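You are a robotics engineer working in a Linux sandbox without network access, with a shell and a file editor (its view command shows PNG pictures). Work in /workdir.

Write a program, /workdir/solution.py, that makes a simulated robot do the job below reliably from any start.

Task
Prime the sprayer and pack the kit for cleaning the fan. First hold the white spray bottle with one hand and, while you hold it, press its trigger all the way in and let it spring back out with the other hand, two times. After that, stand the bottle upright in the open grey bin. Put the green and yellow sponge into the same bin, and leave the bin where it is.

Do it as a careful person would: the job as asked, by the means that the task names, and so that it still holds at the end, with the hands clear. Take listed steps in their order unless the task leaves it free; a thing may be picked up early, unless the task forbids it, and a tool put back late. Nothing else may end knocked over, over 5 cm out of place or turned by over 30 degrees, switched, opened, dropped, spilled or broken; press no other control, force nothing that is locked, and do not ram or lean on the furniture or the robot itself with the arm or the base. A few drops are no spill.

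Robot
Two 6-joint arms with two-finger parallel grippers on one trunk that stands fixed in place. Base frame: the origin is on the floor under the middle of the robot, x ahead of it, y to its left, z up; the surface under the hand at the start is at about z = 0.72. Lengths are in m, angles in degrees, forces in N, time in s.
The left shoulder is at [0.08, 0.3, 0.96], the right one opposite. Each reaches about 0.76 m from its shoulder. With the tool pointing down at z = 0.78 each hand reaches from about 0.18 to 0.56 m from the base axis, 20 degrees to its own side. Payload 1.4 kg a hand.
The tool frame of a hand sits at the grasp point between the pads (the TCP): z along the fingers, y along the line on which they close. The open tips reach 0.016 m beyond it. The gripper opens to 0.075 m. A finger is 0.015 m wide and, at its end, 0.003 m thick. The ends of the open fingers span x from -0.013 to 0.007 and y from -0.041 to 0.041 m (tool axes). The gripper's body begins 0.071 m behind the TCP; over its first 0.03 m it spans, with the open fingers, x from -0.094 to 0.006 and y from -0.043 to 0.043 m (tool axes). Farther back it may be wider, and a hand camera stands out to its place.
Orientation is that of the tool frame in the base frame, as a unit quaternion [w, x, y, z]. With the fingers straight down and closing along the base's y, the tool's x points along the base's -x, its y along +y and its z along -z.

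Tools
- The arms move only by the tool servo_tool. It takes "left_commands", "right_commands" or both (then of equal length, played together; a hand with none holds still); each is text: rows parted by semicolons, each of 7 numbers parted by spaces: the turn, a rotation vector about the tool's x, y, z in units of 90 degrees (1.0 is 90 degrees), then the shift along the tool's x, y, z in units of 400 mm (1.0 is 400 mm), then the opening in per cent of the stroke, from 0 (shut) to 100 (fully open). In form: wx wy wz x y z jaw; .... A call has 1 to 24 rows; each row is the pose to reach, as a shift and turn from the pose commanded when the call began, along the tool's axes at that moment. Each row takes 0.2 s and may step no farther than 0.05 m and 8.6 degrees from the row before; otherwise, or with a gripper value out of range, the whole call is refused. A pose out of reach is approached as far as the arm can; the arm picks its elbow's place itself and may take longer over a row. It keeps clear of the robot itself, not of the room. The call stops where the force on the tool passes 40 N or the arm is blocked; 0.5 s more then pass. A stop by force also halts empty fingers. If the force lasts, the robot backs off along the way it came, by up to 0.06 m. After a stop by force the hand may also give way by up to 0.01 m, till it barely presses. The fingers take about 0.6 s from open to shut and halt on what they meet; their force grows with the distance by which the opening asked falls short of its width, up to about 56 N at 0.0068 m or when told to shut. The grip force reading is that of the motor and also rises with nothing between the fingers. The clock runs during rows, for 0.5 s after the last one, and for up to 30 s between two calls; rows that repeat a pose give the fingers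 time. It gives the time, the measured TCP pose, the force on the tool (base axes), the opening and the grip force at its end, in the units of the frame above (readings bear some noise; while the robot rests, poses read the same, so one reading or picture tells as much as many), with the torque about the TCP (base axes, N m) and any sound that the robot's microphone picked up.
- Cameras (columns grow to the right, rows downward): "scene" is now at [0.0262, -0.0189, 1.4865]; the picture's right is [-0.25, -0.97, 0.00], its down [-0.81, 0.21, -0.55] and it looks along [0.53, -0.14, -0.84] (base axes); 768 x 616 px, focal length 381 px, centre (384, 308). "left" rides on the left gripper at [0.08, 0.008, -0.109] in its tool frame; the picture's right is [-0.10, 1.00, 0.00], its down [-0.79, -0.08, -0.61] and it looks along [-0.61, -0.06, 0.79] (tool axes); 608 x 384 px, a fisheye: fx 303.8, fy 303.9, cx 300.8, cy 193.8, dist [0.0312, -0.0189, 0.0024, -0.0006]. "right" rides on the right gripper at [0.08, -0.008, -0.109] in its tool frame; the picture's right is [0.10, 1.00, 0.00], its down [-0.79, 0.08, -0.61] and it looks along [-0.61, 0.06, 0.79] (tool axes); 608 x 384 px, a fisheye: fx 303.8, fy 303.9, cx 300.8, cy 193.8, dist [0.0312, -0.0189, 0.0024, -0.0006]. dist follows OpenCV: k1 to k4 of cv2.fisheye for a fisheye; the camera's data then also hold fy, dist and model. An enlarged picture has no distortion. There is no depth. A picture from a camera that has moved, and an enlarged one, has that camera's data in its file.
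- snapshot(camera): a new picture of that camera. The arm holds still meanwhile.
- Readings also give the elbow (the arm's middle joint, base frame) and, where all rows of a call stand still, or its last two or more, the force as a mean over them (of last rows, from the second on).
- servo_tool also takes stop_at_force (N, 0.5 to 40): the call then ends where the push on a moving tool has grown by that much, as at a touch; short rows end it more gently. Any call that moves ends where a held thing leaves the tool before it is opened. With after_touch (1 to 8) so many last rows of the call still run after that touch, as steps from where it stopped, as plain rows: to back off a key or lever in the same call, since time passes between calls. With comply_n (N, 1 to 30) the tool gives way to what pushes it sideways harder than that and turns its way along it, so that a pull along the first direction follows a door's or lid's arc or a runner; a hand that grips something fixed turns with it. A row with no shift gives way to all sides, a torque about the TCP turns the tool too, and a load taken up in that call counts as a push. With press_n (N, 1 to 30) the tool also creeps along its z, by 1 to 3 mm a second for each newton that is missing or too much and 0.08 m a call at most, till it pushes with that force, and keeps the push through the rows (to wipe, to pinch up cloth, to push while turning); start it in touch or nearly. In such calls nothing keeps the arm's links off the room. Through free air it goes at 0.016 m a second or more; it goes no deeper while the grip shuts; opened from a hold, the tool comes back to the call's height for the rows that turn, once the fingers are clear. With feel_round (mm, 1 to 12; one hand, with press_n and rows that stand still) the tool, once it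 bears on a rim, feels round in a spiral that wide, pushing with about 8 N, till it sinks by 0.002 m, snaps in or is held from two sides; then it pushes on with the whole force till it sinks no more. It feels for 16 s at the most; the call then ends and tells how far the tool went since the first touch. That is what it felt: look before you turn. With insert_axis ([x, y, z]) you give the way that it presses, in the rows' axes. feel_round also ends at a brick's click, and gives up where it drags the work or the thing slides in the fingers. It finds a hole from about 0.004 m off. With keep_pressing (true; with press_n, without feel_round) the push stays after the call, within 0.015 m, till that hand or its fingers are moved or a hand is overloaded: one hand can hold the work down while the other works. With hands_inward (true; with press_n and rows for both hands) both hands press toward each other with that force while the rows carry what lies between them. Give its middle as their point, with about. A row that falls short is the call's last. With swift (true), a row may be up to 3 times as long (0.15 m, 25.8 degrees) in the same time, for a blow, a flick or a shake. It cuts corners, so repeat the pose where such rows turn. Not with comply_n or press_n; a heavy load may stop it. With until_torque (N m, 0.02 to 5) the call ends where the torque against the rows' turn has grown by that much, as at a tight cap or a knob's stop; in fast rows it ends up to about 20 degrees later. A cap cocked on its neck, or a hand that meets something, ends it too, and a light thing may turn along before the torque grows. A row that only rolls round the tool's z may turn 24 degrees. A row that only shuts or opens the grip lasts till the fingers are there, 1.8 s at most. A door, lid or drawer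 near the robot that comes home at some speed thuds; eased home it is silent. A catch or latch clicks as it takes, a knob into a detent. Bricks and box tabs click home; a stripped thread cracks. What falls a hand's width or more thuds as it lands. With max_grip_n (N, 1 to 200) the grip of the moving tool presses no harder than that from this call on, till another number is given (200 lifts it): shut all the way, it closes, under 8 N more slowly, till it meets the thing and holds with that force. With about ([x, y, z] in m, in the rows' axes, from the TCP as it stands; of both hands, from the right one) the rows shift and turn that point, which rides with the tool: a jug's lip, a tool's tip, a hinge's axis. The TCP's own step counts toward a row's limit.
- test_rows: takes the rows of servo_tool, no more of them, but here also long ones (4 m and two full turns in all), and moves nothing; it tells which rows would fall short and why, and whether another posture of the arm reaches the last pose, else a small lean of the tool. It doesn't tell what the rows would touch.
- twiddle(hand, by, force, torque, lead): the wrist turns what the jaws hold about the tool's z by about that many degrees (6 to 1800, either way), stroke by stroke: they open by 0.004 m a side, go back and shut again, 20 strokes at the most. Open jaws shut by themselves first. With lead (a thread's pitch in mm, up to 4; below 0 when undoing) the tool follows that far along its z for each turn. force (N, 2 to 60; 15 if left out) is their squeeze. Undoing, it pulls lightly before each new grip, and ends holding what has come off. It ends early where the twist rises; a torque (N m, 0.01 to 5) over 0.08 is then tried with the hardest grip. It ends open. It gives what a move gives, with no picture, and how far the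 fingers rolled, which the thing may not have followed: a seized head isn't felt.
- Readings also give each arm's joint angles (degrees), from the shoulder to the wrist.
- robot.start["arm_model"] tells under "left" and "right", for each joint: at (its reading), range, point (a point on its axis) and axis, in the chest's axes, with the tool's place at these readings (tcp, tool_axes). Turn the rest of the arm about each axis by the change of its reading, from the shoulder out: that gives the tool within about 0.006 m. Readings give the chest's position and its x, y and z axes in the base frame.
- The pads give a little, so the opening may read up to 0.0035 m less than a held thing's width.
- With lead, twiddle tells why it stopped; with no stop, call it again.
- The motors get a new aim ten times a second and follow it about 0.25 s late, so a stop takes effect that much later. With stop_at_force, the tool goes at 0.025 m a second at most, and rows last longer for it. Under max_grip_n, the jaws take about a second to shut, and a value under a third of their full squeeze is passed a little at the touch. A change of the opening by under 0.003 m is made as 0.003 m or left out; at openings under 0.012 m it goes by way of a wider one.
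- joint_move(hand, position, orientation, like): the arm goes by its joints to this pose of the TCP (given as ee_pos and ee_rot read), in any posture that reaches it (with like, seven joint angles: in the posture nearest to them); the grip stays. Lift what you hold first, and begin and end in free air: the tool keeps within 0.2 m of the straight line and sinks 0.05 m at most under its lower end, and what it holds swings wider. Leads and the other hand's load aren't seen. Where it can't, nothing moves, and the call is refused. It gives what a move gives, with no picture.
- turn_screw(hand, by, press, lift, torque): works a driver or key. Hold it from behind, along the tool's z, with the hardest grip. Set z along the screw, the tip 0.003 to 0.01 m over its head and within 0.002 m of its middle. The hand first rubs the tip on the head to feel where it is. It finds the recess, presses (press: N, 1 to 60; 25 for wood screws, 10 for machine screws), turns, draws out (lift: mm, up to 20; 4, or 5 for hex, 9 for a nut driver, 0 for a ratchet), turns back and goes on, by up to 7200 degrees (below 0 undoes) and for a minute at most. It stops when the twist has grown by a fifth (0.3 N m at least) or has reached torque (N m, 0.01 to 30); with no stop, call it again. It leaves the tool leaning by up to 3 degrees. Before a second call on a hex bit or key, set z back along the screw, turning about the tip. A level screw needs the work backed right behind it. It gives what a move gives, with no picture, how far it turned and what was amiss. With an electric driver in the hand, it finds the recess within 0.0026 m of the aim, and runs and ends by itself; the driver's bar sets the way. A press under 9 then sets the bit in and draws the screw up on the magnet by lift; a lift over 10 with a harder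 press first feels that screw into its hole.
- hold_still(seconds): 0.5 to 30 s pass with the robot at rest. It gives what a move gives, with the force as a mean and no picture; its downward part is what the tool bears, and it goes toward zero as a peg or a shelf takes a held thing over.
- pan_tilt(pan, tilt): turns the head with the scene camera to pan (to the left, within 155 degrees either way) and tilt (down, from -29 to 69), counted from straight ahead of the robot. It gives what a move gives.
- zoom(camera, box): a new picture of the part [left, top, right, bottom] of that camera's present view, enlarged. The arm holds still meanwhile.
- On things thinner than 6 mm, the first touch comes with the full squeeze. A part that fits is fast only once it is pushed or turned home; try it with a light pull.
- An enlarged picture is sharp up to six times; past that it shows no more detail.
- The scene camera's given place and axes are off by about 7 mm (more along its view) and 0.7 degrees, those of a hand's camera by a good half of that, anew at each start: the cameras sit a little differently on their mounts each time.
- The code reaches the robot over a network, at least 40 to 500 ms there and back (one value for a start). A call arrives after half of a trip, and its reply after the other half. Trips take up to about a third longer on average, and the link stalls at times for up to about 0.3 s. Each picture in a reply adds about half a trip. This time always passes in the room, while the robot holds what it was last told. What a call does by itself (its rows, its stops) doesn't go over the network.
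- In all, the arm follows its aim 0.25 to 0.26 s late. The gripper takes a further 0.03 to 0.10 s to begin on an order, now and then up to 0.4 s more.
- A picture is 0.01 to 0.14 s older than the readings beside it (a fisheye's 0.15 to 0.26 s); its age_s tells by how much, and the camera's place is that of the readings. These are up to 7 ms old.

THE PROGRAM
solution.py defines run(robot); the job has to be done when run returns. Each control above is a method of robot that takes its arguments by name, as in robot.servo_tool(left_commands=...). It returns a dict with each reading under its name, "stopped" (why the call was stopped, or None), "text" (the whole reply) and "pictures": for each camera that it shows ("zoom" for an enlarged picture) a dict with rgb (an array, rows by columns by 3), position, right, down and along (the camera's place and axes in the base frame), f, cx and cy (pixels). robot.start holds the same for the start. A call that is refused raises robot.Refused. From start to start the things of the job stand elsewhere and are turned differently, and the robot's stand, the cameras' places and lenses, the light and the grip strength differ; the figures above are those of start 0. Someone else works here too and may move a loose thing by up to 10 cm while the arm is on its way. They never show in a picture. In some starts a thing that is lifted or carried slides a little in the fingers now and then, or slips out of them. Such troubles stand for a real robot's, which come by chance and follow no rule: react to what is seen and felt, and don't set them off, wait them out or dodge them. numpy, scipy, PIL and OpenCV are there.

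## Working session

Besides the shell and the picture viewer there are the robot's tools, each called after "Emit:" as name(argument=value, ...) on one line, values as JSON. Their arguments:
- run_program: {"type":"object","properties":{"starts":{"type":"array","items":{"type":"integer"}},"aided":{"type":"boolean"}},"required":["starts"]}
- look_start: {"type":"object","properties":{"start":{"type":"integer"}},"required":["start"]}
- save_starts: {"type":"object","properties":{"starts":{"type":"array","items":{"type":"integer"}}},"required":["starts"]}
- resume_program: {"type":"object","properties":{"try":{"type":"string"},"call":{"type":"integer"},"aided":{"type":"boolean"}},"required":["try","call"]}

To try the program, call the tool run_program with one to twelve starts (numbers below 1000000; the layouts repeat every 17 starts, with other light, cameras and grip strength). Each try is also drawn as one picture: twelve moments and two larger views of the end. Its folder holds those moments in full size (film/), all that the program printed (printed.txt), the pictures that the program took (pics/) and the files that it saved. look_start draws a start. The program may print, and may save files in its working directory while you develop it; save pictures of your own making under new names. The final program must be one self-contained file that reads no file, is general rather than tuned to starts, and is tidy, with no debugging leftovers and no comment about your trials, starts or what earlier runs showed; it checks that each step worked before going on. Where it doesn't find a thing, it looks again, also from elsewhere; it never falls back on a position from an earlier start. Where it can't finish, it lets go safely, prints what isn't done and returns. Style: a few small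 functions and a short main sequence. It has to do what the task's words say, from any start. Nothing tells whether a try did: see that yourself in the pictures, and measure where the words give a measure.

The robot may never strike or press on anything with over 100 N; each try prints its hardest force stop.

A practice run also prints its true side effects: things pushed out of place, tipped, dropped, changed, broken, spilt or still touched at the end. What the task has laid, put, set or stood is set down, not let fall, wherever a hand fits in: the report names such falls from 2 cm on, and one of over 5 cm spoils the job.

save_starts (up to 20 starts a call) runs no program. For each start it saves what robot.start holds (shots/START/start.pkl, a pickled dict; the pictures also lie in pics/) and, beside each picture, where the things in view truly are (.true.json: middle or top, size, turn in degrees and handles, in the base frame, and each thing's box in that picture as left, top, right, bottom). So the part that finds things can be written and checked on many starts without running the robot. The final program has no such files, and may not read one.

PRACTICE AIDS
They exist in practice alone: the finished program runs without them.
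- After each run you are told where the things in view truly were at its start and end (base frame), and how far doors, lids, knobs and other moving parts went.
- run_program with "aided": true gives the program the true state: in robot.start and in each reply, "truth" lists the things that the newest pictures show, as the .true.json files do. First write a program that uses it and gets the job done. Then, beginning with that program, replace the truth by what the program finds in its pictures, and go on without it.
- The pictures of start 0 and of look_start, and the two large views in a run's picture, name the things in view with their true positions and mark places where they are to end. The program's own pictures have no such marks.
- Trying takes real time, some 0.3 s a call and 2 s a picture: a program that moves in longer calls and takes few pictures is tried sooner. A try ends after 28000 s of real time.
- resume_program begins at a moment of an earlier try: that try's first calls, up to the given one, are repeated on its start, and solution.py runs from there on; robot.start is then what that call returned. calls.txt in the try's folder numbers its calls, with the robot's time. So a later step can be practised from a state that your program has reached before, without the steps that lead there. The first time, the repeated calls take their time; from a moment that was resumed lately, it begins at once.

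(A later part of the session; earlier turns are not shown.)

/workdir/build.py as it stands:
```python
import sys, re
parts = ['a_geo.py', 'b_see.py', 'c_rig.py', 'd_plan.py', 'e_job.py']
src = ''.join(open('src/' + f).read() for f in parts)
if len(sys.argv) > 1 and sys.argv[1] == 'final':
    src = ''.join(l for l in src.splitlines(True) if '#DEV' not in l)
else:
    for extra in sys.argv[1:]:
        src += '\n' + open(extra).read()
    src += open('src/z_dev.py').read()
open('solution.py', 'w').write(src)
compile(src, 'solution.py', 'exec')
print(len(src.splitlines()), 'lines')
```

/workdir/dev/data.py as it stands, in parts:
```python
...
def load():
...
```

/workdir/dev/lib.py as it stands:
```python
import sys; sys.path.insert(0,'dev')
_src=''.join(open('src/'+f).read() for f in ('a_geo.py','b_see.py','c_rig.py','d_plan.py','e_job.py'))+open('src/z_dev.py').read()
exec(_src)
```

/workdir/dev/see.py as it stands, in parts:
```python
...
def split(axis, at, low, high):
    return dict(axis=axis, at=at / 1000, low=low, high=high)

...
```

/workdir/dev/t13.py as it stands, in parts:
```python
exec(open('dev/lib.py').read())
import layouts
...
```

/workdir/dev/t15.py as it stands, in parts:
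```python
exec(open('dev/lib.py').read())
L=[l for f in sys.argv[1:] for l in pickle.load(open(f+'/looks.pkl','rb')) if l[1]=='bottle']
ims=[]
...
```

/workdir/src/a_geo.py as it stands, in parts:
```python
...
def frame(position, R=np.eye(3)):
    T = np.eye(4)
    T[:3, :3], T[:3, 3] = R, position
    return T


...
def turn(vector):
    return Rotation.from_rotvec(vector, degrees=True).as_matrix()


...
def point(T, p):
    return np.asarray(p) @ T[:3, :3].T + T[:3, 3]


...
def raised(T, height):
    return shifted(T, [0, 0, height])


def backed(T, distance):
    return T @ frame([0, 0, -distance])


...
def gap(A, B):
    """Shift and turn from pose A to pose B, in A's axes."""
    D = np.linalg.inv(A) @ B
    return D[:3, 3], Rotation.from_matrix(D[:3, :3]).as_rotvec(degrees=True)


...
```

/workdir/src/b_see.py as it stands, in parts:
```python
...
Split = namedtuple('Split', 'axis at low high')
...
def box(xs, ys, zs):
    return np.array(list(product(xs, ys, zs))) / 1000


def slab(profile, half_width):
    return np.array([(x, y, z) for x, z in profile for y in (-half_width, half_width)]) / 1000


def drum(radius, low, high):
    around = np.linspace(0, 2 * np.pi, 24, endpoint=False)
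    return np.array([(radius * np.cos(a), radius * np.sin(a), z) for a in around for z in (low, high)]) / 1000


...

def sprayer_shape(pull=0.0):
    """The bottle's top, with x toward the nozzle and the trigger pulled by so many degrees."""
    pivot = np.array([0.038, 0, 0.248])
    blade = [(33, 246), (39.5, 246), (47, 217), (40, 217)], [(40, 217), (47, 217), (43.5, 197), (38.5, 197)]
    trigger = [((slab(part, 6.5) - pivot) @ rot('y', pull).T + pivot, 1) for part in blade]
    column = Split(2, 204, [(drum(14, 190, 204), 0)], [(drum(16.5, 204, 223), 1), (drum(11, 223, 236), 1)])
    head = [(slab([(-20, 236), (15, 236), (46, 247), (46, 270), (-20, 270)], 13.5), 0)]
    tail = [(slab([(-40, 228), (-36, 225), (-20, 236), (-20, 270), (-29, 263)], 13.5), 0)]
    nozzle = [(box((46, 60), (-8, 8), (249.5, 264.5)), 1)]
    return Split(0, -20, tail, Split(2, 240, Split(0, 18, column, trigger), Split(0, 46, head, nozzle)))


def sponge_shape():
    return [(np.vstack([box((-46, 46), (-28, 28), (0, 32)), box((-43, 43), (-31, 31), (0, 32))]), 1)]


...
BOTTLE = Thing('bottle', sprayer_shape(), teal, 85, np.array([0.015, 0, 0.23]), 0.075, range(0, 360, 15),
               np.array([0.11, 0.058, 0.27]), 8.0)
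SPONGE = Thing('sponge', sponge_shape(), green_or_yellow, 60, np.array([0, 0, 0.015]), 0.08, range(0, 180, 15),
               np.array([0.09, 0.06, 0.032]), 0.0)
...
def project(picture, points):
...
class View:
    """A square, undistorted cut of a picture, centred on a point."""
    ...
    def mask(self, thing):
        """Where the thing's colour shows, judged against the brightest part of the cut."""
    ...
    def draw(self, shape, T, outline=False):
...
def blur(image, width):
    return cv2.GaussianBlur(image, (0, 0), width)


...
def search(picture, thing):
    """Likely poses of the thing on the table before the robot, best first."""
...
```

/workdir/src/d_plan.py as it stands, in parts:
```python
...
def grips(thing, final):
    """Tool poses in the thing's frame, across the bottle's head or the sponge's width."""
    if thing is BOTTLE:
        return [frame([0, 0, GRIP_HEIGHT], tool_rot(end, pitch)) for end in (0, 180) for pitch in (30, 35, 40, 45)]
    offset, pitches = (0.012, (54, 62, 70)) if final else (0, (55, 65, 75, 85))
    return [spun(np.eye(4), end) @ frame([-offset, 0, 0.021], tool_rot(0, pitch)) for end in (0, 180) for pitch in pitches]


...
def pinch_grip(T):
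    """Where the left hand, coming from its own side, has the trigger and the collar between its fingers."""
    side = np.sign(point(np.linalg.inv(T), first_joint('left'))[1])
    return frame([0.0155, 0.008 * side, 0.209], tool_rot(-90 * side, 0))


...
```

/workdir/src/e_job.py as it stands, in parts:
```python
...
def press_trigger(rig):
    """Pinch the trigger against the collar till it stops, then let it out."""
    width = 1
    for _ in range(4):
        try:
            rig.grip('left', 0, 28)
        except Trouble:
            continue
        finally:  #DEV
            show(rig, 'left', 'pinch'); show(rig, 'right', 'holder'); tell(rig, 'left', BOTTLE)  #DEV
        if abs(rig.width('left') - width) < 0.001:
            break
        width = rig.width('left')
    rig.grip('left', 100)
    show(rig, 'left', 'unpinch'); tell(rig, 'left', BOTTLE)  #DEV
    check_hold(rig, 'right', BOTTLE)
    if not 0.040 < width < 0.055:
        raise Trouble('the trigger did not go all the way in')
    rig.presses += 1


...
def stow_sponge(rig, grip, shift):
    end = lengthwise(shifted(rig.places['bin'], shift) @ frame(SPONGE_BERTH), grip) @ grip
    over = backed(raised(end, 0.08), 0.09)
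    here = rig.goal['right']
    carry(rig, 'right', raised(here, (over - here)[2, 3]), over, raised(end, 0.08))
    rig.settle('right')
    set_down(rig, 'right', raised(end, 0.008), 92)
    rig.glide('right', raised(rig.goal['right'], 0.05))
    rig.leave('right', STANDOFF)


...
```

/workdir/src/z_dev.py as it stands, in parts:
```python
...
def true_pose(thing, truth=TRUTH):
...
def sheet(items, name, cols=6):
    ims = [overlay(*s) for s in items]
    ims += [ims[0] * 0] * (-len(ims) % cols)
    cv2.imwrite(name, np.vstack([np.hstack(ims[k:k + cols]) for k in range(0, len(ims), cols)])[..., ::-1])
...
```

```bash
cd /workdir && P=runs/019_start13/pics; python - <<'E'
from PIL import Image
import numpy as np
P='runs/019_start13/pics/'
ims=[]
for f in ['059_left','061_left','070_left','075_left','055_right','089_right']:
    im=np.array(Image.open(P+f+'.png').convert('RGB'))[::-1,::-1]
    im=(255*(im/255)**0.6).astype(np.uint8)
    ims.append(np.array(Image.fromarray(im[:,100:500]).resize((520,499),Image.LANCZOS)))
Image.fromarray(np.vstack([np.hstack(ims[:3]),np.hstack(ims[3:])])).save('tmp/a.png')
E
```

```text
(no output)
```

View /workdir/tmp/a.png

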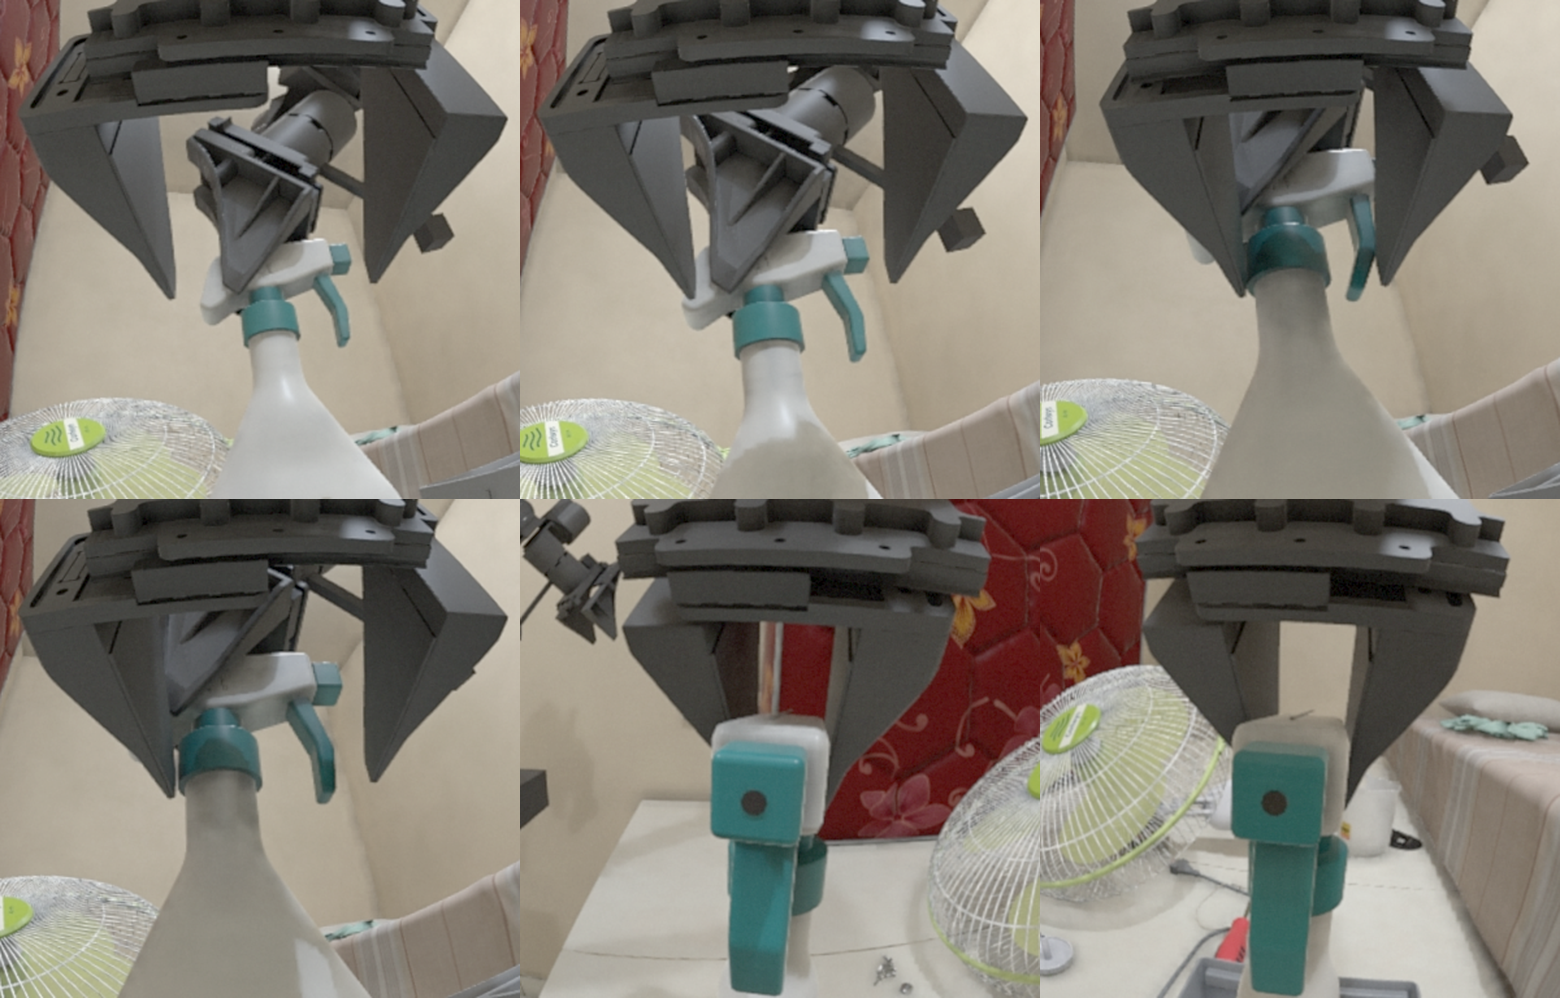

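```bash
cd /workdir && cat > dev/t16.py <<'E'
exec(open('dev/lib.py').read())
L=[l for f in ('runs/018_start15','runs/019_start13') for l in pickle.load(open(f+'/looks.pkl','rb')) if l[1]=='bottle']
L=L[:4]+L[-6:]
names='b0 b1 bz k0 k1 kz t0 t1 tz bw cz0 cz1 nr uz ux fx fz tx tz0 tx2 tz2 hw n0 n1 nw nz0 nz1 wr top'.split()
p0=np.array([33,39.5,246,40,47,217,38.5,43.5,197,6.5,204,223,11,236,15,46,247,-40,228,-36,225,13.5,46,60,8,249.5,264.5,14,270.])
sig=np.full(len(p0),2.5); sig[names.index('cz0')]=0.3; sig[names.index('hw')]=0.5; sig[names.index('top')]=0.5
def shape(p):
    d=dict(zip(names,p)); g=type('o',(),d)
    blade=[(g.b0,g.bz),(g.b1,g.bz),(g.k1,g.kz),(g.k0,g.kz)],[(g.k0,g.kz),(g.k1,g.kz),(g.t1,g.tz),(g.t0,g.tz)]
    trigger=[(slab(b,g.bw),1) for b in blade]
    column=Split(2,g.cz0,[(drum(g.wr,190,g.cz0),0)],[(drum(16.5,g.cz0,g.cz1),1),(drum(g.nr,g.cz1,g.uz),1)])
    head=[(slab([(-20,g.uz),(g.ux,g.uz),(g.fx,g.fz),(g.fx,g.top),(-20,270)],g.hw),0)]
    tail=[(slab([(g.tx,g.tz0),(g.tx2,g.tz2),(-20,g.uz),(-20,270),(-29,263)],g.hw),0)]
    nozzle=[(box((g.fx,g.n1),(-g.nw,g.nw),(g.nz0,g.nz1)),1)]
    return Split(0,-20,tail,Split(2,240,Split(0,18,column,trigger),Split(0,g.fx,head,nozzle)))
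views=[View(l[2],point(l[4],BOTTLE.centre),0.06,140) for l in L]; masks=[v.mask(BOTTLE) for v in views]
Ts=[l[4] for l in L]; p=p0.copy()
def nud(T,x): return T@frame(BOTTLE.centre+x[:3]/1000,turn(x[3:]))@frame(-BOTTLE.centre)
def res(k,p,T): return blur(views[k].draw(shape(p),T)*views[k].valid-masks[k],1.2).ravel()
n=len(p)
for it in range(8):
    N=n+6*len(L); H=np.zeros((N,N)); g=np.zeros(N); tot=0
    for k in range(len(L)):
        r=res(k,p,Ts[k]); tot+=r@r
        J=[(res(k,p+d,Ts[k])-res(k,p-d,Ts[k]))/1.0 for d in np.eye(n)*0.5]+[(res(k,p,nud(Ts[k],d))-res(k,p,nud(Ts[k],-d)))/1.0 for d in np.eye(6)*0.5]
        J=np.array(J).T; idx=np.r_[np.arange(n),n+6*k+np.arange(6)]
        H[np.ix_(idx,idx)]+=J.T@J; g[idx]+=J.T@r
    H[np.arange(n),np.arange(n)]+=2/sig**2; g[:n]+=2*(p-p0)/sig**2
    H+=np.eye(N)*0.05
    d=-np.linalg.solve(H,g); p=p+d[:n]; Ts=[nud(T,d[n+6*k:n+6*k+6]) for k,T in enumerate(Ts)]
    print(it,round(tot,1))
print({a:(float(b),round(float(c),1)) for a,b,c in zip(names,p0,p)})
for l,T in zip(L,Ts): print(l[0],((point(T,BOTTLE.centre)-point(l[4],BOTTLE.centre))*1000).round(1),gap(l[3],T)[1].round(1))
sheet([(v,v.draw(shape(p),T),m,0) for v,T,m in zip(views,Ts,masks)],'tmp/a.png',5)
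E
python dev/t16.py
```

```text
0 414.1
1 178.5
2 145.3
3 139.8
4 135.3
5 131.9
6 129.1
7 128.5
{'b0': (33.0, 34.3), 'b1': (39.5, 40.8), 'bz': (246.0, 243.4), 'k0': (40.0, 45.2), 'k1': (47.0, 48.5), 'kz': (217.0, 217.6), 't0': (38.5, 42.6), 't1': (43.5, 44.9), 'tz': (197.0, 196.2), 'bw': (6.5, 6.7), 'cz0': (204.0, 204.1), 'cz1': (223.0, 222.8), 'nr': (11.0, 10.6), 'uz': (236.0, 235.6), 'ux': (15.0, 12.3), 'fx': (46.0, 44.9), 'fz': (247.0, 245.9), 'tx': (-40.0, -42.2), 'tz0': (228.0, 226.3), 'tx2': (-36.0, -34.9), 'tz2': (225.0, 225.1), 'hw': (13.5, 13.3), 'n0': (46.0, 46.0), 'n1': (60.0, 59.4), 'nw': (8.0, 8.2), 'nz0': (249.5, 250.9), 'nz1': (264.5, 263.8), 'wr': (14.0, 15.8), 'top': (270.0, 270.0)}
left [ 3.5  0.5 -1.7] [ 1.6 -0.7  0.3]
left [ 3.6  0.5 -1.8] [ 1.6 -0.4  0.2]
right [ 0.1 -0.2 -0.3] [ 1.9 -2.8 -2.2]
right [ 0.4  0.8 -1.1] [ 2.  -2.1 -1.3]
left [-7.5  1.   1.9] [ 3.3 -2.8  2.9]
left [-4.6  0.6  1.4] [ 3.1 -2.4  3.9]
right [-0.   2.1 -0.6] [0.4 1.  0.5]
right [-0.1  0.2  0.1] [ 0.2  2.2 -0. ]
left [ 1.3 -0.1  1.5] [ 3.9 -2.4  3.5]
left [ 1.6 -0.2  1.7] [ 4.3 -2.5  6.7]
```

View /workdir/tmp/a.png

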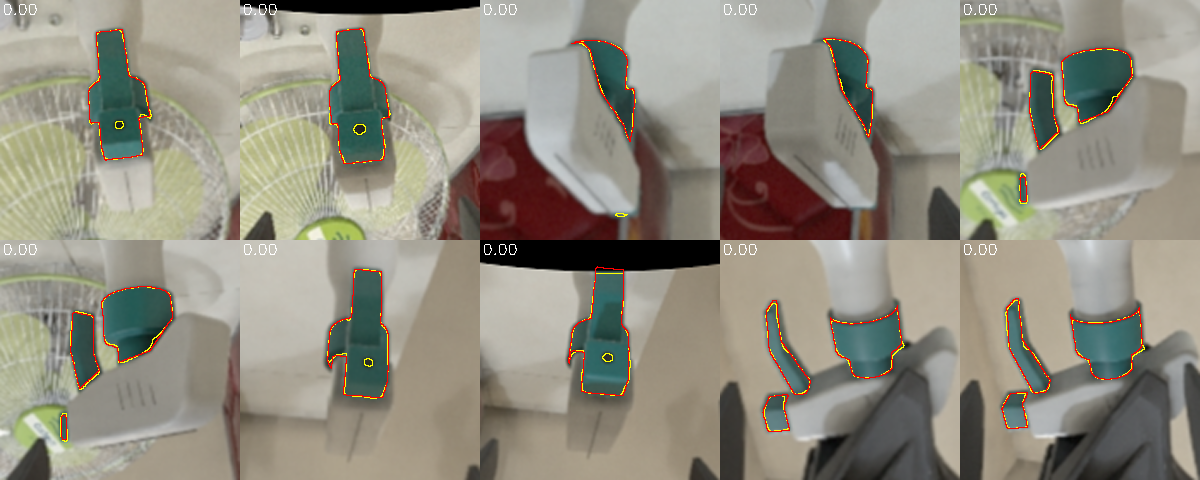

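```bash
cd /workdir && python - <<'E'
p='/workdir/src/b_see.py'
s=open(p).read()
a=s.index('def sprayer_shape'); b=s.index('def sponge_shape')
s=s[:a]+'''def sprayer_shape():
    """The bottle's top, with x toward the nozzle."""
    blade = [(34, 243.5), (41, 243.5), (48.5, 217.5), (45, 217.5)], [(45, 217.5), (48.5, 217.5), (45, 196), (42.5, 196)]
    trigger = [(slab(part, 6.7), 1) for part in blade]
    column = Split(2, 204, [(drum(15.5, 190, 204), 0)], [(drum(16.5, 204, 223), 1), (drum(10.5, 223, 236), 1)])
    head = [(slab([(-20, 235.5), (12, 235.5), (45, 246), (45, 270), (-20, 270)], 13.3), 0)]
    tail = [(slab([(-42, 226.5), (-35, 225), (-20, 235.5), (-20, 270), (-29, 263)], 13.3), 0)]
    nozzle = [(box((45, 59.5), (-8.2, 8.2), (251, 264)), 1)]
    return Split(0, -20, tail, Split(2, 240, Split(0, 18, column, trigger), Split(0, 45, head, nozzle)))


'''+s[b:]
open(p,'w').write(s)
p='/workdir/src/d_plan.py'
s=open(p).read()
s=s.replace("(0.012, (54, 62, 70))","(0.012, (56, 61))")
s=s.replace("frame([0.0155, 0.008 * side, 0.209]","frame([0.0155, 0.010 * side, 0.203]")
open(p,'w').write(s)
p='/workdir/src/e_job.py'
s=open(p).read()
s=s.replace("if not 0.040 < width < 0.055:","if not 0.037 < width < 0.056:")
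s=s.replace("over = backed(raised(end, 0.08), 0.09)","over = backed(raised(end, 0.07), 0.10)").replace("over, raised(end, 0.08))","over, raised(end, 0.07))")
open(p,'w').write(s)
E
cat > dev/brief.py <<'E'
import sys,re
pat=sys.argv[1]
for d in sys.argv[2:]:
    print('==',d)
    for l in open(d+'/notes.txt'):
        if re.search(pat,l): print(l.rstrip()[:150])
E
python build.py
```

```text
963 lines
```

Emit:
run_program(starts=[0,2,5,6], aided=true)

```text
start 0: the program ran to its end; ended at 188 s after 119 calls; force stops 0; side effects: none; picture: runs/020_start0/film.png
truly, at the start (base frame, m): spray bottle middle [0.621, 0.105, 0.855], turned 15.0 degrees; spray bottle trigger middle [0.585, 0.096, 0.945], turned to -0.0 degrees (shut 0.0, open 20.0); parts bin middle [0.549, -0.34, 0.784], turned -90.0 degrees; sponge middle [0.431, -0.112, 0.736]; speed knob middle [0.726, -0.05, 0.737], turned -50.0 degrees
truly, at the end (base frame, m): spray bottle middle [0.472, 0.067, 0.855], turned -94.0 degrees; spray bottle trigger middle [0.475, 0.104, 0.945], turned to -0.0 degrees (shut 0.0, open 20.0); parts bin middle [0.549, -0.34, 0.784], turned -90.0 degrees; sponge middle [0.431, -0.112, 0.736]
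truly, parts that move: spray bottle trigger turns from 0 (shut) to 20 (open) degrees: -0 at the start, -0 to -0 on the way, -0 at the end; fan rotor turns from 0 (shut) to 360 (open) degrees: 0 at the start, 0 to 0 on the way, 0 at the end; light switch rocker turns from -7 (shut) to 7 (open) degrees: 7 at the start, 7 to 7 on the way, 7 at the end
Not done: the right arm cannot go that way

start 2: the program ran to its end; ended at 281 s after 140 calls; force stops 0; side effects: none; picture: runs/020_start2/film.png
truly, at the start (base frame, m): spray bottle middle [0.37, 0.361, 0.855], turned 100.0 degrees; spray bottle trigger middle [0.377, 0.324, 0.945], turned to -0.0 degrees (shut 0.0, open 20.0); parts bin middle [0.399, -0.14, 0.784], turned -90.0 degrees; sponge middle [0.31, 0.106, 0.736]; pivot nut middle [0.6, 0.221, 0.723], turned -70.0 degrees; pivot bolt middle [0.583, 0.189, 0.725], turned -93.0 degrees; speed knob middle [0.576, 0.15, 0.737], turned -50.0 degrees; swing cord toggle middle [0.661, -0.1, 0.725], turned -98.0 degrees; cross-head screwdriver middle [0.725, -0.044, 0.733], turned 93.0 degrees; mains cord middle [0.7, -0.079, 0.732]; front guard middle [0.793, 0.229, 0.93], turned 18.0 degrees; fan rotor middle [0.815, 0.228, 0.899], turned to 0.0 degrees (shut 0.0, open 360.0)
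truly, at the end (base frame, m): spray bottle middle [0.437, -0.135, 0.861], turned -2.0 degrees; spray bottle trigger middle [0.396, -0.135, 0.949], turned to -0.0 degrees (shut 0.0, open 20.0); parts bin middle [0.4, -0.14, 0.783], turned -90.0 degrees; sponge middle [0.31, 0.106, 0.736]
truly, parts that move: spray bottle trigger turns from 0 (shut) to 20 (open) degrees: -0 at the start, -0 to 20 on the way, -0 at the end; fan rotor turns from 0 (shut) to 360 (open) degrees: 0 at the start, 0 to 0 on the way, 0 at the end; clamp screw turns from 0 (shut) to 1440 (open) degrees: 720 at the start, 720 to 720 on the way, 720 at the end
Not done: the sponge is not where it was

start 5: the program ran to its end; ended at 233 s after 152 calls; force stops 0; side effects: tool bin was pushed out of place; picture: runs/020_start5/film.png
truly, at the start (base frame, m): spray bottle middle [0.567, 0.289, 0.855], turned 27.0 degrees; spray bottle trigger middle [0.534, 0.272, 0.945], turned to -0.0 degrees (shut 0.0, open 20.0); parts bin middle [0.599, -0.19, 0.784], turned -90.0 degrees; sponge middle [0.502, 0.03, 0.736]; pivot bolt middle [0.783, 0.139, 0.725], turned -93.0 degrees
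truly, at the end (base frame, m): spray bottle middle [0.66, -0.256, 0.859], turned 44.0 degrees; spray bottle trigger middle [0.634, -0.281, 0.949], turned to -0.0 degrees (shut 0.0, open 20.0); parts bin middle [0.641, -0.284, 0.782], turned -58.0 degrees; sponge middle [0.565, -0.187, 0.736]
truly, parts that move: spray bottle trigger turns from 0 (shut) to 20 (open) degrees: -0 at the start, -0 to 20 on the way, -0 at the end; clamp screw turns from 0 (shut) to 1440 (open) degrees: 720 at the start, 720 to 720 on the way, 720 at the end; fan rotor turns from 0 (shut) to 360 (open) degrees: 0 at the start, 0 to 0 on the way, 0 at the end

start 6: the program ran to its end; ended at 158 s after 97 calls; force stops 0; side effects: none; picture: runs/020_start6/film.png
truly, at the start (base frame, m): spray bottle middle [0.323, 0.23, 0.855], turned 14.0 degrees; spray bottle trigger middle [0.287, 0.221, 0.945], turned to -0.0 degrees (shut 0.0, open 20.0); parts bin middle [0.449, -0.24, 0.784], turned -90.0 degrees; sponge middle [0.459, 0.088, 0.736]; pivot nut middle [0.65, 0.121, 0.723], turned -70.0 degrees; pivot bolt middle [0.633, 0.089, 0.725], turned -93.0 degrees; swing cord toggle middle [0.711, -0.2, 0.725], turned -98.0 degrees; speed knob middle [0.626, 0.05, 0.737], turned -50.0 degrees; cross-head screwdriver middle [0.775, -0.144, 0.733], turned 93.0 degrees; mains cord middle [0.75, -0.179, 0.732]
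truly, at the end (base frame, m): spray bottle middle [0.322, 0.231, 0.855], turned 13.0 degrees; spray bottle trigger middle [0.286, 0.223, 0.945], turned to -0.0 degrees (shut 0.0, open 20.0); parts bin middle [0.449, -0.24, 0.784], turned -90.0 degrees; sponge middle [0.459, 0.088, 0.736]
truly, parts that move: spray bottle trigger turns from 0 (shut) to 20 (open) degrees: -0 at the start, -0 to -0 on the way, -0 at the end
Not done: the right arm cannot go that way
```

```bash
cd /workdir; python dev/brief.py 'STOP|TROUBLE|relay|final grip|prime at' runs/020_start0 runs/020_start6; tail -n +28 runs/020_start5/notes.txt | grep -v 'locate\|pinch\|holder' | cut -c1-140; grep 'sponge' runs/020_start2/notes.txt | tail -12 | cut -c1-140
```

```text
== runs/020_start0
  9.7 final grip bottle inf pitch 30
  9.7 relay bottle left pitch 35 twist 0 [0.456 0.066] 90
 55.8 final grip bottle 0.065 pitch 45
 74.6 TROUBLE the right arm cannot go that way
 89.5 final grip bottle 0.065 pitch 45
108.7 TROUBLE the right arm cannot go that way
123.9 final grip bottle 0.065 pitch 45
141.0 TROUBLE the right arm cannot go that way
155.9 final grip bottle 0.065 pitch 45
173.0 TROUBLE the right arm cannot go that way
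== runs/020_start6
 10.1 final grip bottle 0.080 pitch 30
 30.7 TROUBLE the right arm cannot go that way
 48.0 final grip bottle 0.081 pitch 30
 66.9 TROUBLE the right arm cannot go that way
 84.1 final grip bottle 0.082 pitch 30
103.0 TROUBLE the right arm cannot go that way
121.3 final grip bottle 0.083 pitch 30
140.7 TROUBLE the right arm cannot go that way
 52.5       truth bottle [0.494, 0.187, 0.855] [0.72, 0.991] tilt 1 yaw -135 trig -0.0
 55.4 carried left [0.496 0.195 0.984] err [ 3. -0. -7.] lead 41 w 0.0239 57.9
 55.4       truth bottle [0.485, 0.191, 0.871] [0.735, 1.008] tilt 3 yaw -135 trig -0.0
 58.6 down left [0.494 0.195 0.966] err [ 1. -0.  3.] lead 9 w 0.0239 57.6
 58.6       truth bottle [0.485, 0.191, 0.855] [0.72, 0.991] tilt 1 yaw -135 trig -0.0
 60.1 open left [0.493 0.195 0.962] err [ 0.  0. -3.] lead 2 w 0.075 0.1
 60.1       truth bottle [0.482, 0.192, 0.855] [0.72, 0.99] tilt 0 yaw -135 trig -0.0
 65.2 final grip bottle 0.100 pitch 30
 72.9 sight right bottle [-7.  3. -6.] [-4.7  0.8  1.6] 0.89 vs truth [ 5.  1. -6.] -2
 74.6 sight right bottle [ 1. -3.  1.] [-4.4  1.2  0.1] 0.86 vs truth [ 6. -2. -5.] -2
 79.6 close right [0.493 0.194 0.969] err [1. 0. 1.] lead 7 w 0.075 0.1
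 81.4 shut right [0.489 0.198 0.97 ] err [-3.  4.  2.] lead 10 w 0.0239 58.3
 81.4       truth bottle [0.48, 0.195, 0.855] [0.72, 0.991] tilt 2 yaw -135 trig -0.0
 88.2 carried right [ 0.613 -0.009  0.989] err [-1.  0. -4.] lead 80 w 0.0239 57.7
 88.2       truth bottle [0.611, -0.02, 0.872] [0.733, 1.01] tilt 4 yaw -119 trig -0.0
 88.2 prime at [ 0.607 -0.008  0.736] -120 [-31.  42. 104. -54.   1.  -1.]
 94.9 sight left bottle [  4. -13.  17.] [ 6.9 -2.7  0.1] 0.91 vs truth [ 2. -6. 17.] -1
 96.6 sight left bottle [-2.  2. -2.] [ 5.4 -3.4  0.3] 0.90 vs truth [-0. -4. 16.] -1
101.5 close left [ 0.596 -0.028  0.955] err [-1.  0. -0.] lead 4 w 0.075 0.1
104.8       truth bottle [0.62, -0.028, 0.873] [0.735, 1.012] tilt 5 yaw -120 trig 20.0
106.9       truth bottle [0.62, -0.028, 0.873] [0.735, 1.012] tilt 5 yaw -120 trig 20.0
108.6       truth bottle [0.621, -0.026, 0.874] [0.736, 1.012] tilt 5 yaw -120 trig -0.0
111.8       truth bottle [0.619, -0.027, 0.873] [0.735, 1.011] tilt 5 yaw -120 trig 20.0
113.9       truth bottle [0.619, -0.027, 0.873] [0.735, 1.011] tilt 5 yaw -120 trig 20.0
116.1       truth bottle [0.62, -0.026, 0.874] [0.736, 1.012] tilt 5 yaw -120 trig -0.0
132.5 carried right [ 0.643 -0.193  1.002] err [-1.  2.  9.] lead 75 w 0.0239 58.0
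132.5       truth bottle [0.629, -0.197, 0.889] [0.752, 1.025] tilt 3 yaw -178 trig -0.0
135.8 down right [ 0.645 -0.195  0.971] err [1. 0. 7.] lead 12 w 0.0239 58.4
135.8       truth bottle [0.631, -0.198, 0.86] [0.723, 0.996] tilt 3 yaw -178 trig -0.0
137.5 open right [ 0.645 -0.195  0.971] err [ 1. -0.  0.] lead 6 w 0.0747 0.0
137.5       truth bottle [0.632, -0.206, 0.859] [0.724, 0.995] tilt 1 yaw -178 trig -0.0
143.0 final grip sponge inf pitch 56
143.0 relay sponge left pitch 55 twist 0 [0.53 0.04] -165
153.9 sight left sponge [-12.  -9.   2.] [-0.2  0.5 -0.3] 0.93 vs truth [-0. -8.  2.] 0
155.6 sight left sponge [-1.  1. -6.] [ 1.  -7.6  0.5] 0.87 vs truth [-1. -7. -4.] 0
162.6 close left [0.5   0.027 0.741] err [-0.  4.  4.] lead 29 w 0.0744 0.0
165.8 shut left [0.502 0.025 0.741] err [1. 2. 4.] lead 28 w 0.0546 7.9
165.8       truth sponge [0.504, 0.029, 0.736] 0.752 tilt None yaw -100 trig -0.0
173.2 carried left [0.514 0.019 0.749] err [ -3. -13. -13.] lead 6 w 0.0434 7.5
173.2       truth sponge [0.518, 0.026, 0.745] 0.766 tilt None yaw -165 trig -0.0
176.5 down left [0.518 0.019 0.738] err [  1. -13.   5.] lead 24 w 0.0406 7.6
176.5       truth sponge [0.52, 0.024, 0.737] 0.756 tilt None yaw -168 trig -0.0
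177.9 open left [0.513 0.032 0.74 ] err [-4. -1.  2.] lead 23 w 0.0744 0.1
177.9       truth sponge [0.518, 0.035, 0.736] 0.752 tilt None yaw -163 trig -0.0
186.8 final grip sponge 0.000 pitch 56
195.7 sight right sponge [-14.  -5. -10.] [ 2.8  4.2 -2.5] 0.96 vs truth [ -3.  -4. -10.] -3
197.4 sight right sponge [ 1.  0. -8.] [ 2.7 16.3  1.3] 0.83 vs truth [ -2.  -4. -18.] -1
204.3 close right [0.497 0.041 0.733] err [1. 4. 9.] lead 42 w 0.0744 0.0
208.1 shut right [0.502 0.05  0.732] err [ 5. 13.  8.] lead 45 w 0.0446 7.5
208.1       truth sponge [0.513, 0.056, 0.736] 0.752 tilt None yaw -171 trig -0.0
215.7 carried right [ 0.534 -0.178  0.778] err [ -4.   9. -15.] lead 20 w 0.0378 7.6
215.7       truth sponge [0.546, -0.172, 0.781] 0.799 tilt None yaw -174 trig -0.0
222.6 down right [ 0.556 -0.188  0.751] err [18. -2. 24.] lead 22 w 0.0372 7.5
222.6       truth sponge [0.567, -0.183, 0.756] 0.779 tilt None yaw -174 trig -0.0
224.1 open right [ 0.547 -0.192  0.756] err [ 9. -5.  4.] lead 15 w 0.0688 0.0
224.1       truth sponge [0.567, -0.184, 0.736] 0.752 tilt None yaw -175 trig -0.0
207.0 locate sponge [0.316 0.103] 163 0.97 vs truth [ 6. -3. -0.] -0
207.0 final grip sponge 0.000 pitch 61
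218.6 sight right sponge [126. -60. -80.] [  8.9 -21.  -31. ] 0.74 vs truth [132. -63. -80.] -34
218.6 TROUBLE the sponge is not where it was
231.4 locate sponge [0.316 0.103] 163 0.97 vs truth [ 6. -3.  0.] -0
231.4 final grip sponge 0.000 pitch 56
243.1 sight right sponge [ 337. -263. -389.] [ 0.9 -5.9 -9.9] 0.10 vs truth [ 343. -266. -389.] -10
243.1 TROUBLE the sponge is not where it was
256.1 locate sponge [0.316 0.103] 163 0.97 vs truth [ 6. -3.  0.] -0
256.1 final grip sponge 0.000 pitch 61
267.4 sight right sponge [ 39. -25. -17.] [  7.1 -29.    6.3] 0.82 vs truth [ 45. -28. -17.] 5
267.4 TROUBLE the sponge is not where it was
```

View /workdir/runs/020_start5/film.png

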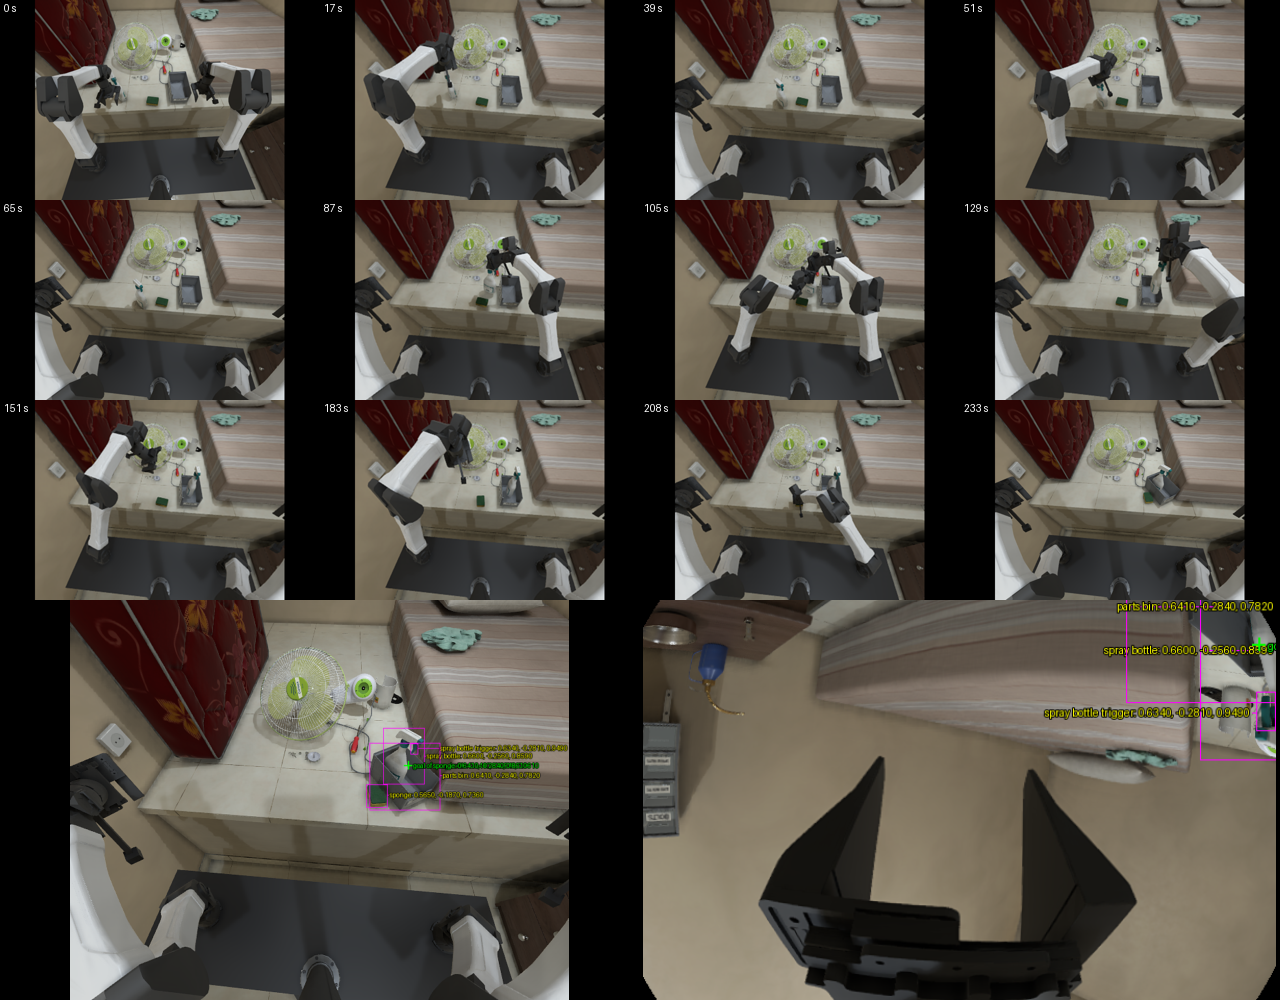

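```bash
cd /workdir && cat > dev/t15.py <<'E'
exec(open('dev/lib.py').read())
thing={'bottle':BOTTLE,'sponge':SPONGE}[sys.argv[1]]
L=[l for f in sys.argv[2:] for l in pickle.load(open(f+'/looks.pkl','rb')) if l[1]==thing.name]
ims=[]
for hand,name,pic,T,seen,tr,pose,mount in L[:12]:
    v=View(pic,point(T,thing.centre),1.5*thing.radius,300)
    im=np.clip(255*(v.rgb/255)**0.7,0,255).astype(np.uint8)
    for m,c in ((v.draw(thing.shape,seen),(255,0,0)),(v.mask(thing),(255,255,0))):
        m=(m>0.5).astype(np.uint8); im[(m-cv2.erode(m,np.ones((3,3))))>0]=c
    ims.append(im)
ims+=[ims[0]*0]*(-len(ims)%4)
cv2.imwrite('tmp/a.png',np.vstack([np.hstack(ims[k:k+4]) for k in range(0,len(ims),4)])[...,::-1])
E
python dev/t15.py sponge runs/020_start2 runs/020_start5 runs/019_start13
```

```text
(no output)
```

View /workdir/tmp/a.png

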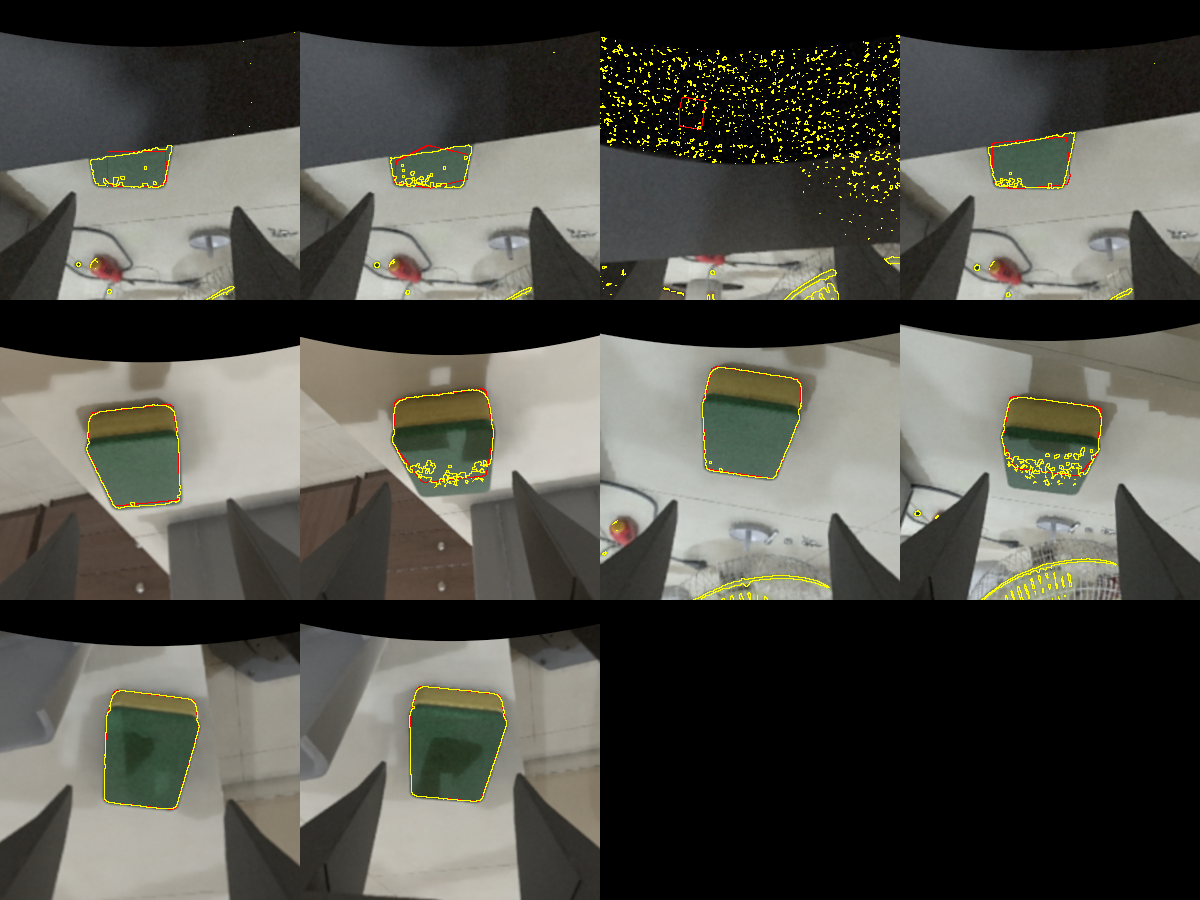

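```bash
cd /workdir && cat > dev/t17.py <<'E'
exec(open('dev/lib.py').read())
st=pickle.load(open('shots/0/start.pkl','rb')); pic=st['pictures']['scene']
def back(u,v,z):
    d=np.array(pic['along'])+(u-pic['cx'])/pic['f']*np.array(pic['right'])+(v-pic['cy'])/pic['f']*np.array(pic['down'])
    e=np.array(pic['position']); return e+d*(z-e[2])/d[2]
for z in (0.8,0.833,0.86): print(z,back(620,415,z),back(105,520,z),back(690,565,z),back(572,490,z))
L=[l for f in ('runs/020_start2','runs/020_start5','runs/019_start13') for l in pickle.load(open(f+'/looks.pkl','rb')) if l[1]=='sponge']
for hand,name,p,T,seen,tr,pose,mount in L:
    print(hand,np.array(p['position']).round(3), true_pose(SPONGE,tr)[:3,3] if 'sponge' in tr else None,end=' ')
    v=View(p,point(T,SPONGE.centre),0.08,120)
    px=v.rgb[v.valid>0]; lv=px.min(1); w=np.median(px[lv>=np.percentile(lv,60)],0)+1
    out=[]
    for x in (-0.035,0,0.035):
        q=(point(T,[x,0,0.032])-v.eye)@v.R; u=(v.f*q[:2]/q[2]+60).astype(int)
        r,g,b=v.rgb[u[1]-2:u[1]+3,u[0]-2:u[0]+3].reshape(-1,3).mean(0)/w
        out.append('g%.2f gr%.2f gb%.2f'%(g,(g-r)/(g+.05),(g-b)/(g+.05)))
    print(out)
E
python dev/t17.py
```

```text
0.8 [ 0.126 -0.489  0.8  ] [0.185 0.395 0.8  ] [-0.1   -0.459  0.8  ] [ 0.036 -0.34   0.8  ]
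0.833 [ 0.121 -0.466  0.833] [0.177 0.375 0.833] [-0.094 -0.437  0.833] [ 0.036 -0.325  0.833]
0.86 [ 0.117 -0.448  0.86 ] [0.171 0.359 0.86 ] [-0.089 -0.42   0.86 ] [ 0.036 -0.312  0.86 ]
right [0.144 0.151 0.884] [0.31  0.106 0.72 ] ['g0.85 gr0.04 gb0.01', 'g0.44 gr0.27 gb0.13', 'g0.13 gr-0.01 gb-0.07']
right [0.143 0.151 0.885] [0.31  0.106 0.72 ] ['g0.83 gr0.04 gb0.02', 'g0.44 gr0.27 gb0.13', 'g0.13 gr0.01 gb-0.08']
right [0.133 0.156 0.871] [0.31  0.106 0.72 ] ['g0.79 gr0.01 gb-0.01', 'g0.58 gr-0.00 gb-0.01', 'g0.03 gr0.07 gb-0.19']
right [0.145 0.15  0.887] [0.31  0.106 0.72 ] ['g0.81 gr0.06 gb0.02', 'g0.44 gr0.27 gb0.14', 'g0.26 gr0.23 gb0.12']
left [0.557 0.204 0.866] [0.502 0.03  0.72 ] ['g0.45 gr0.26 gb0.14', 'g0.44 gr0.28 gb0.16', 'g0.29 gr0.36 gb0.26']
left [0.541 0.175 0.832] [0.502 0.03  0.72 ] ['g0.54 gr0.24 gb0.10', 'g0.51 gr0.26 gb0.11', 'g0.32 gr0.26 gb0.21']
right [0.324 0.016 0.876] [0.51  0.042 0.72 ] ['g0.40 gr0.29 gb0.17', 'g0.42 gr0.26 gb0.14', 'g0.98 gr-0.00 gb0.01']
right [0.332 0.019 0.833] [0.51  0.042 0.72 ] ['g0.23 gr0.24 gb0.27', 'g0.45 gr0.22 gb0.10', 'g0.50 gr0.20 gb0.08']
right [ 0.283 -0.262  0.916] [ 0.334 -0.118  0.72 ] ['g0.35 gr0.37 gb0.27', 'g0.33 gr0.36 gb0.27', 'g0.36 gr0.35 gb0.25']
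right [ 0.289 -0.248  0.88 ] [ 0.334 -0.118  0.72 ] ['g0.33 gr0.37 gb0.26', 'g0.20 gr0.29 gb0.35', 'g0.36 gr0.28 gb0.19']
```

```bash
cd /workdir && cat > dev/t18.py <<'E'
exec(open('dev/lib.py').read())
import json
from PIL import Image
def load(f):
    p=json.load(open(f+'.json')); p['rgb']=np.array(Image.open(f+'.png').convert('RGB')); return p
def edge(p,y,z,xs):
    P=np.c_[xs,np.full(len(xs),y),np.full(len(xs),z)]; uv=project(p,P).astype(int)
    ok=(uv[:,1]>=0)&(uv[:,1]<p['rgb'].shape[0])&(uv[:,0]>=0)&(uv[:,0]<p['rgb'].shape[1])
    g=cv2.GaussianBlur(p['rgb'].astype(float),(0,0),1)[uv[ok,1],uv[ok,0],0]; k=np.argmax(g[4:]-g[:-4]); return xs[ok][k+2]
p=load('runs/020_start5/pics/008_scene') if __import__('os').path.exists('runs/020_start5/pics/008_scene.json') else None
import glob
f=sorted(glob.glob('runs/020_start5/pics/*_scene.json'))[1][:-5]; p=load(f)
L=[l for l in pickle.load(open('runs/020_start2/looks.pkl','rb')) if l[1]=='sponge']
for z in (0.80,0.82,0.84,0.86):
    print(z,[round(edge(p,y,z,np.arange(0.08,0.24,0.001)),3) for y in (-0.2,-0.1,0.1,0.2)],[round(edge(l[2],0.12,z,np.arange(0.15,0.3,0.001)),3) for l in L])
Image.open(f+'.png').save('tmp/a.png')
E
python dev/t18.py
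```

```text
0.8 [np.float64(0.193), np.float64(0.192), np.float64(0.193), np.float64(0.192)] [np.float64(0.274), np.float64(0.274), np.float64(0.238), np.float64(0.276)]
0.82 [np.float64(0.231), np.float64(0.189), np.float64(0.186), np.float64(0.187)] [np.float64(0.241), np.float64(0.242), np.float64(0.207), np.float64(0.244)]
0.84 [np.float64(0.183), np.float64(0.186), np.float64(0.183), np.float64(0.183)] [np.float64(0.209), np.float64(0.21), np.float64(0.238), np.float64(0.212)]
0.86 [np.float64(0.18), np.float64(0.18), np.float64(0.178), np.float64(0.178)] [np.float64(0.197), np.float64(0.196), np.float64(0.208), np.float64(0.174)]
```

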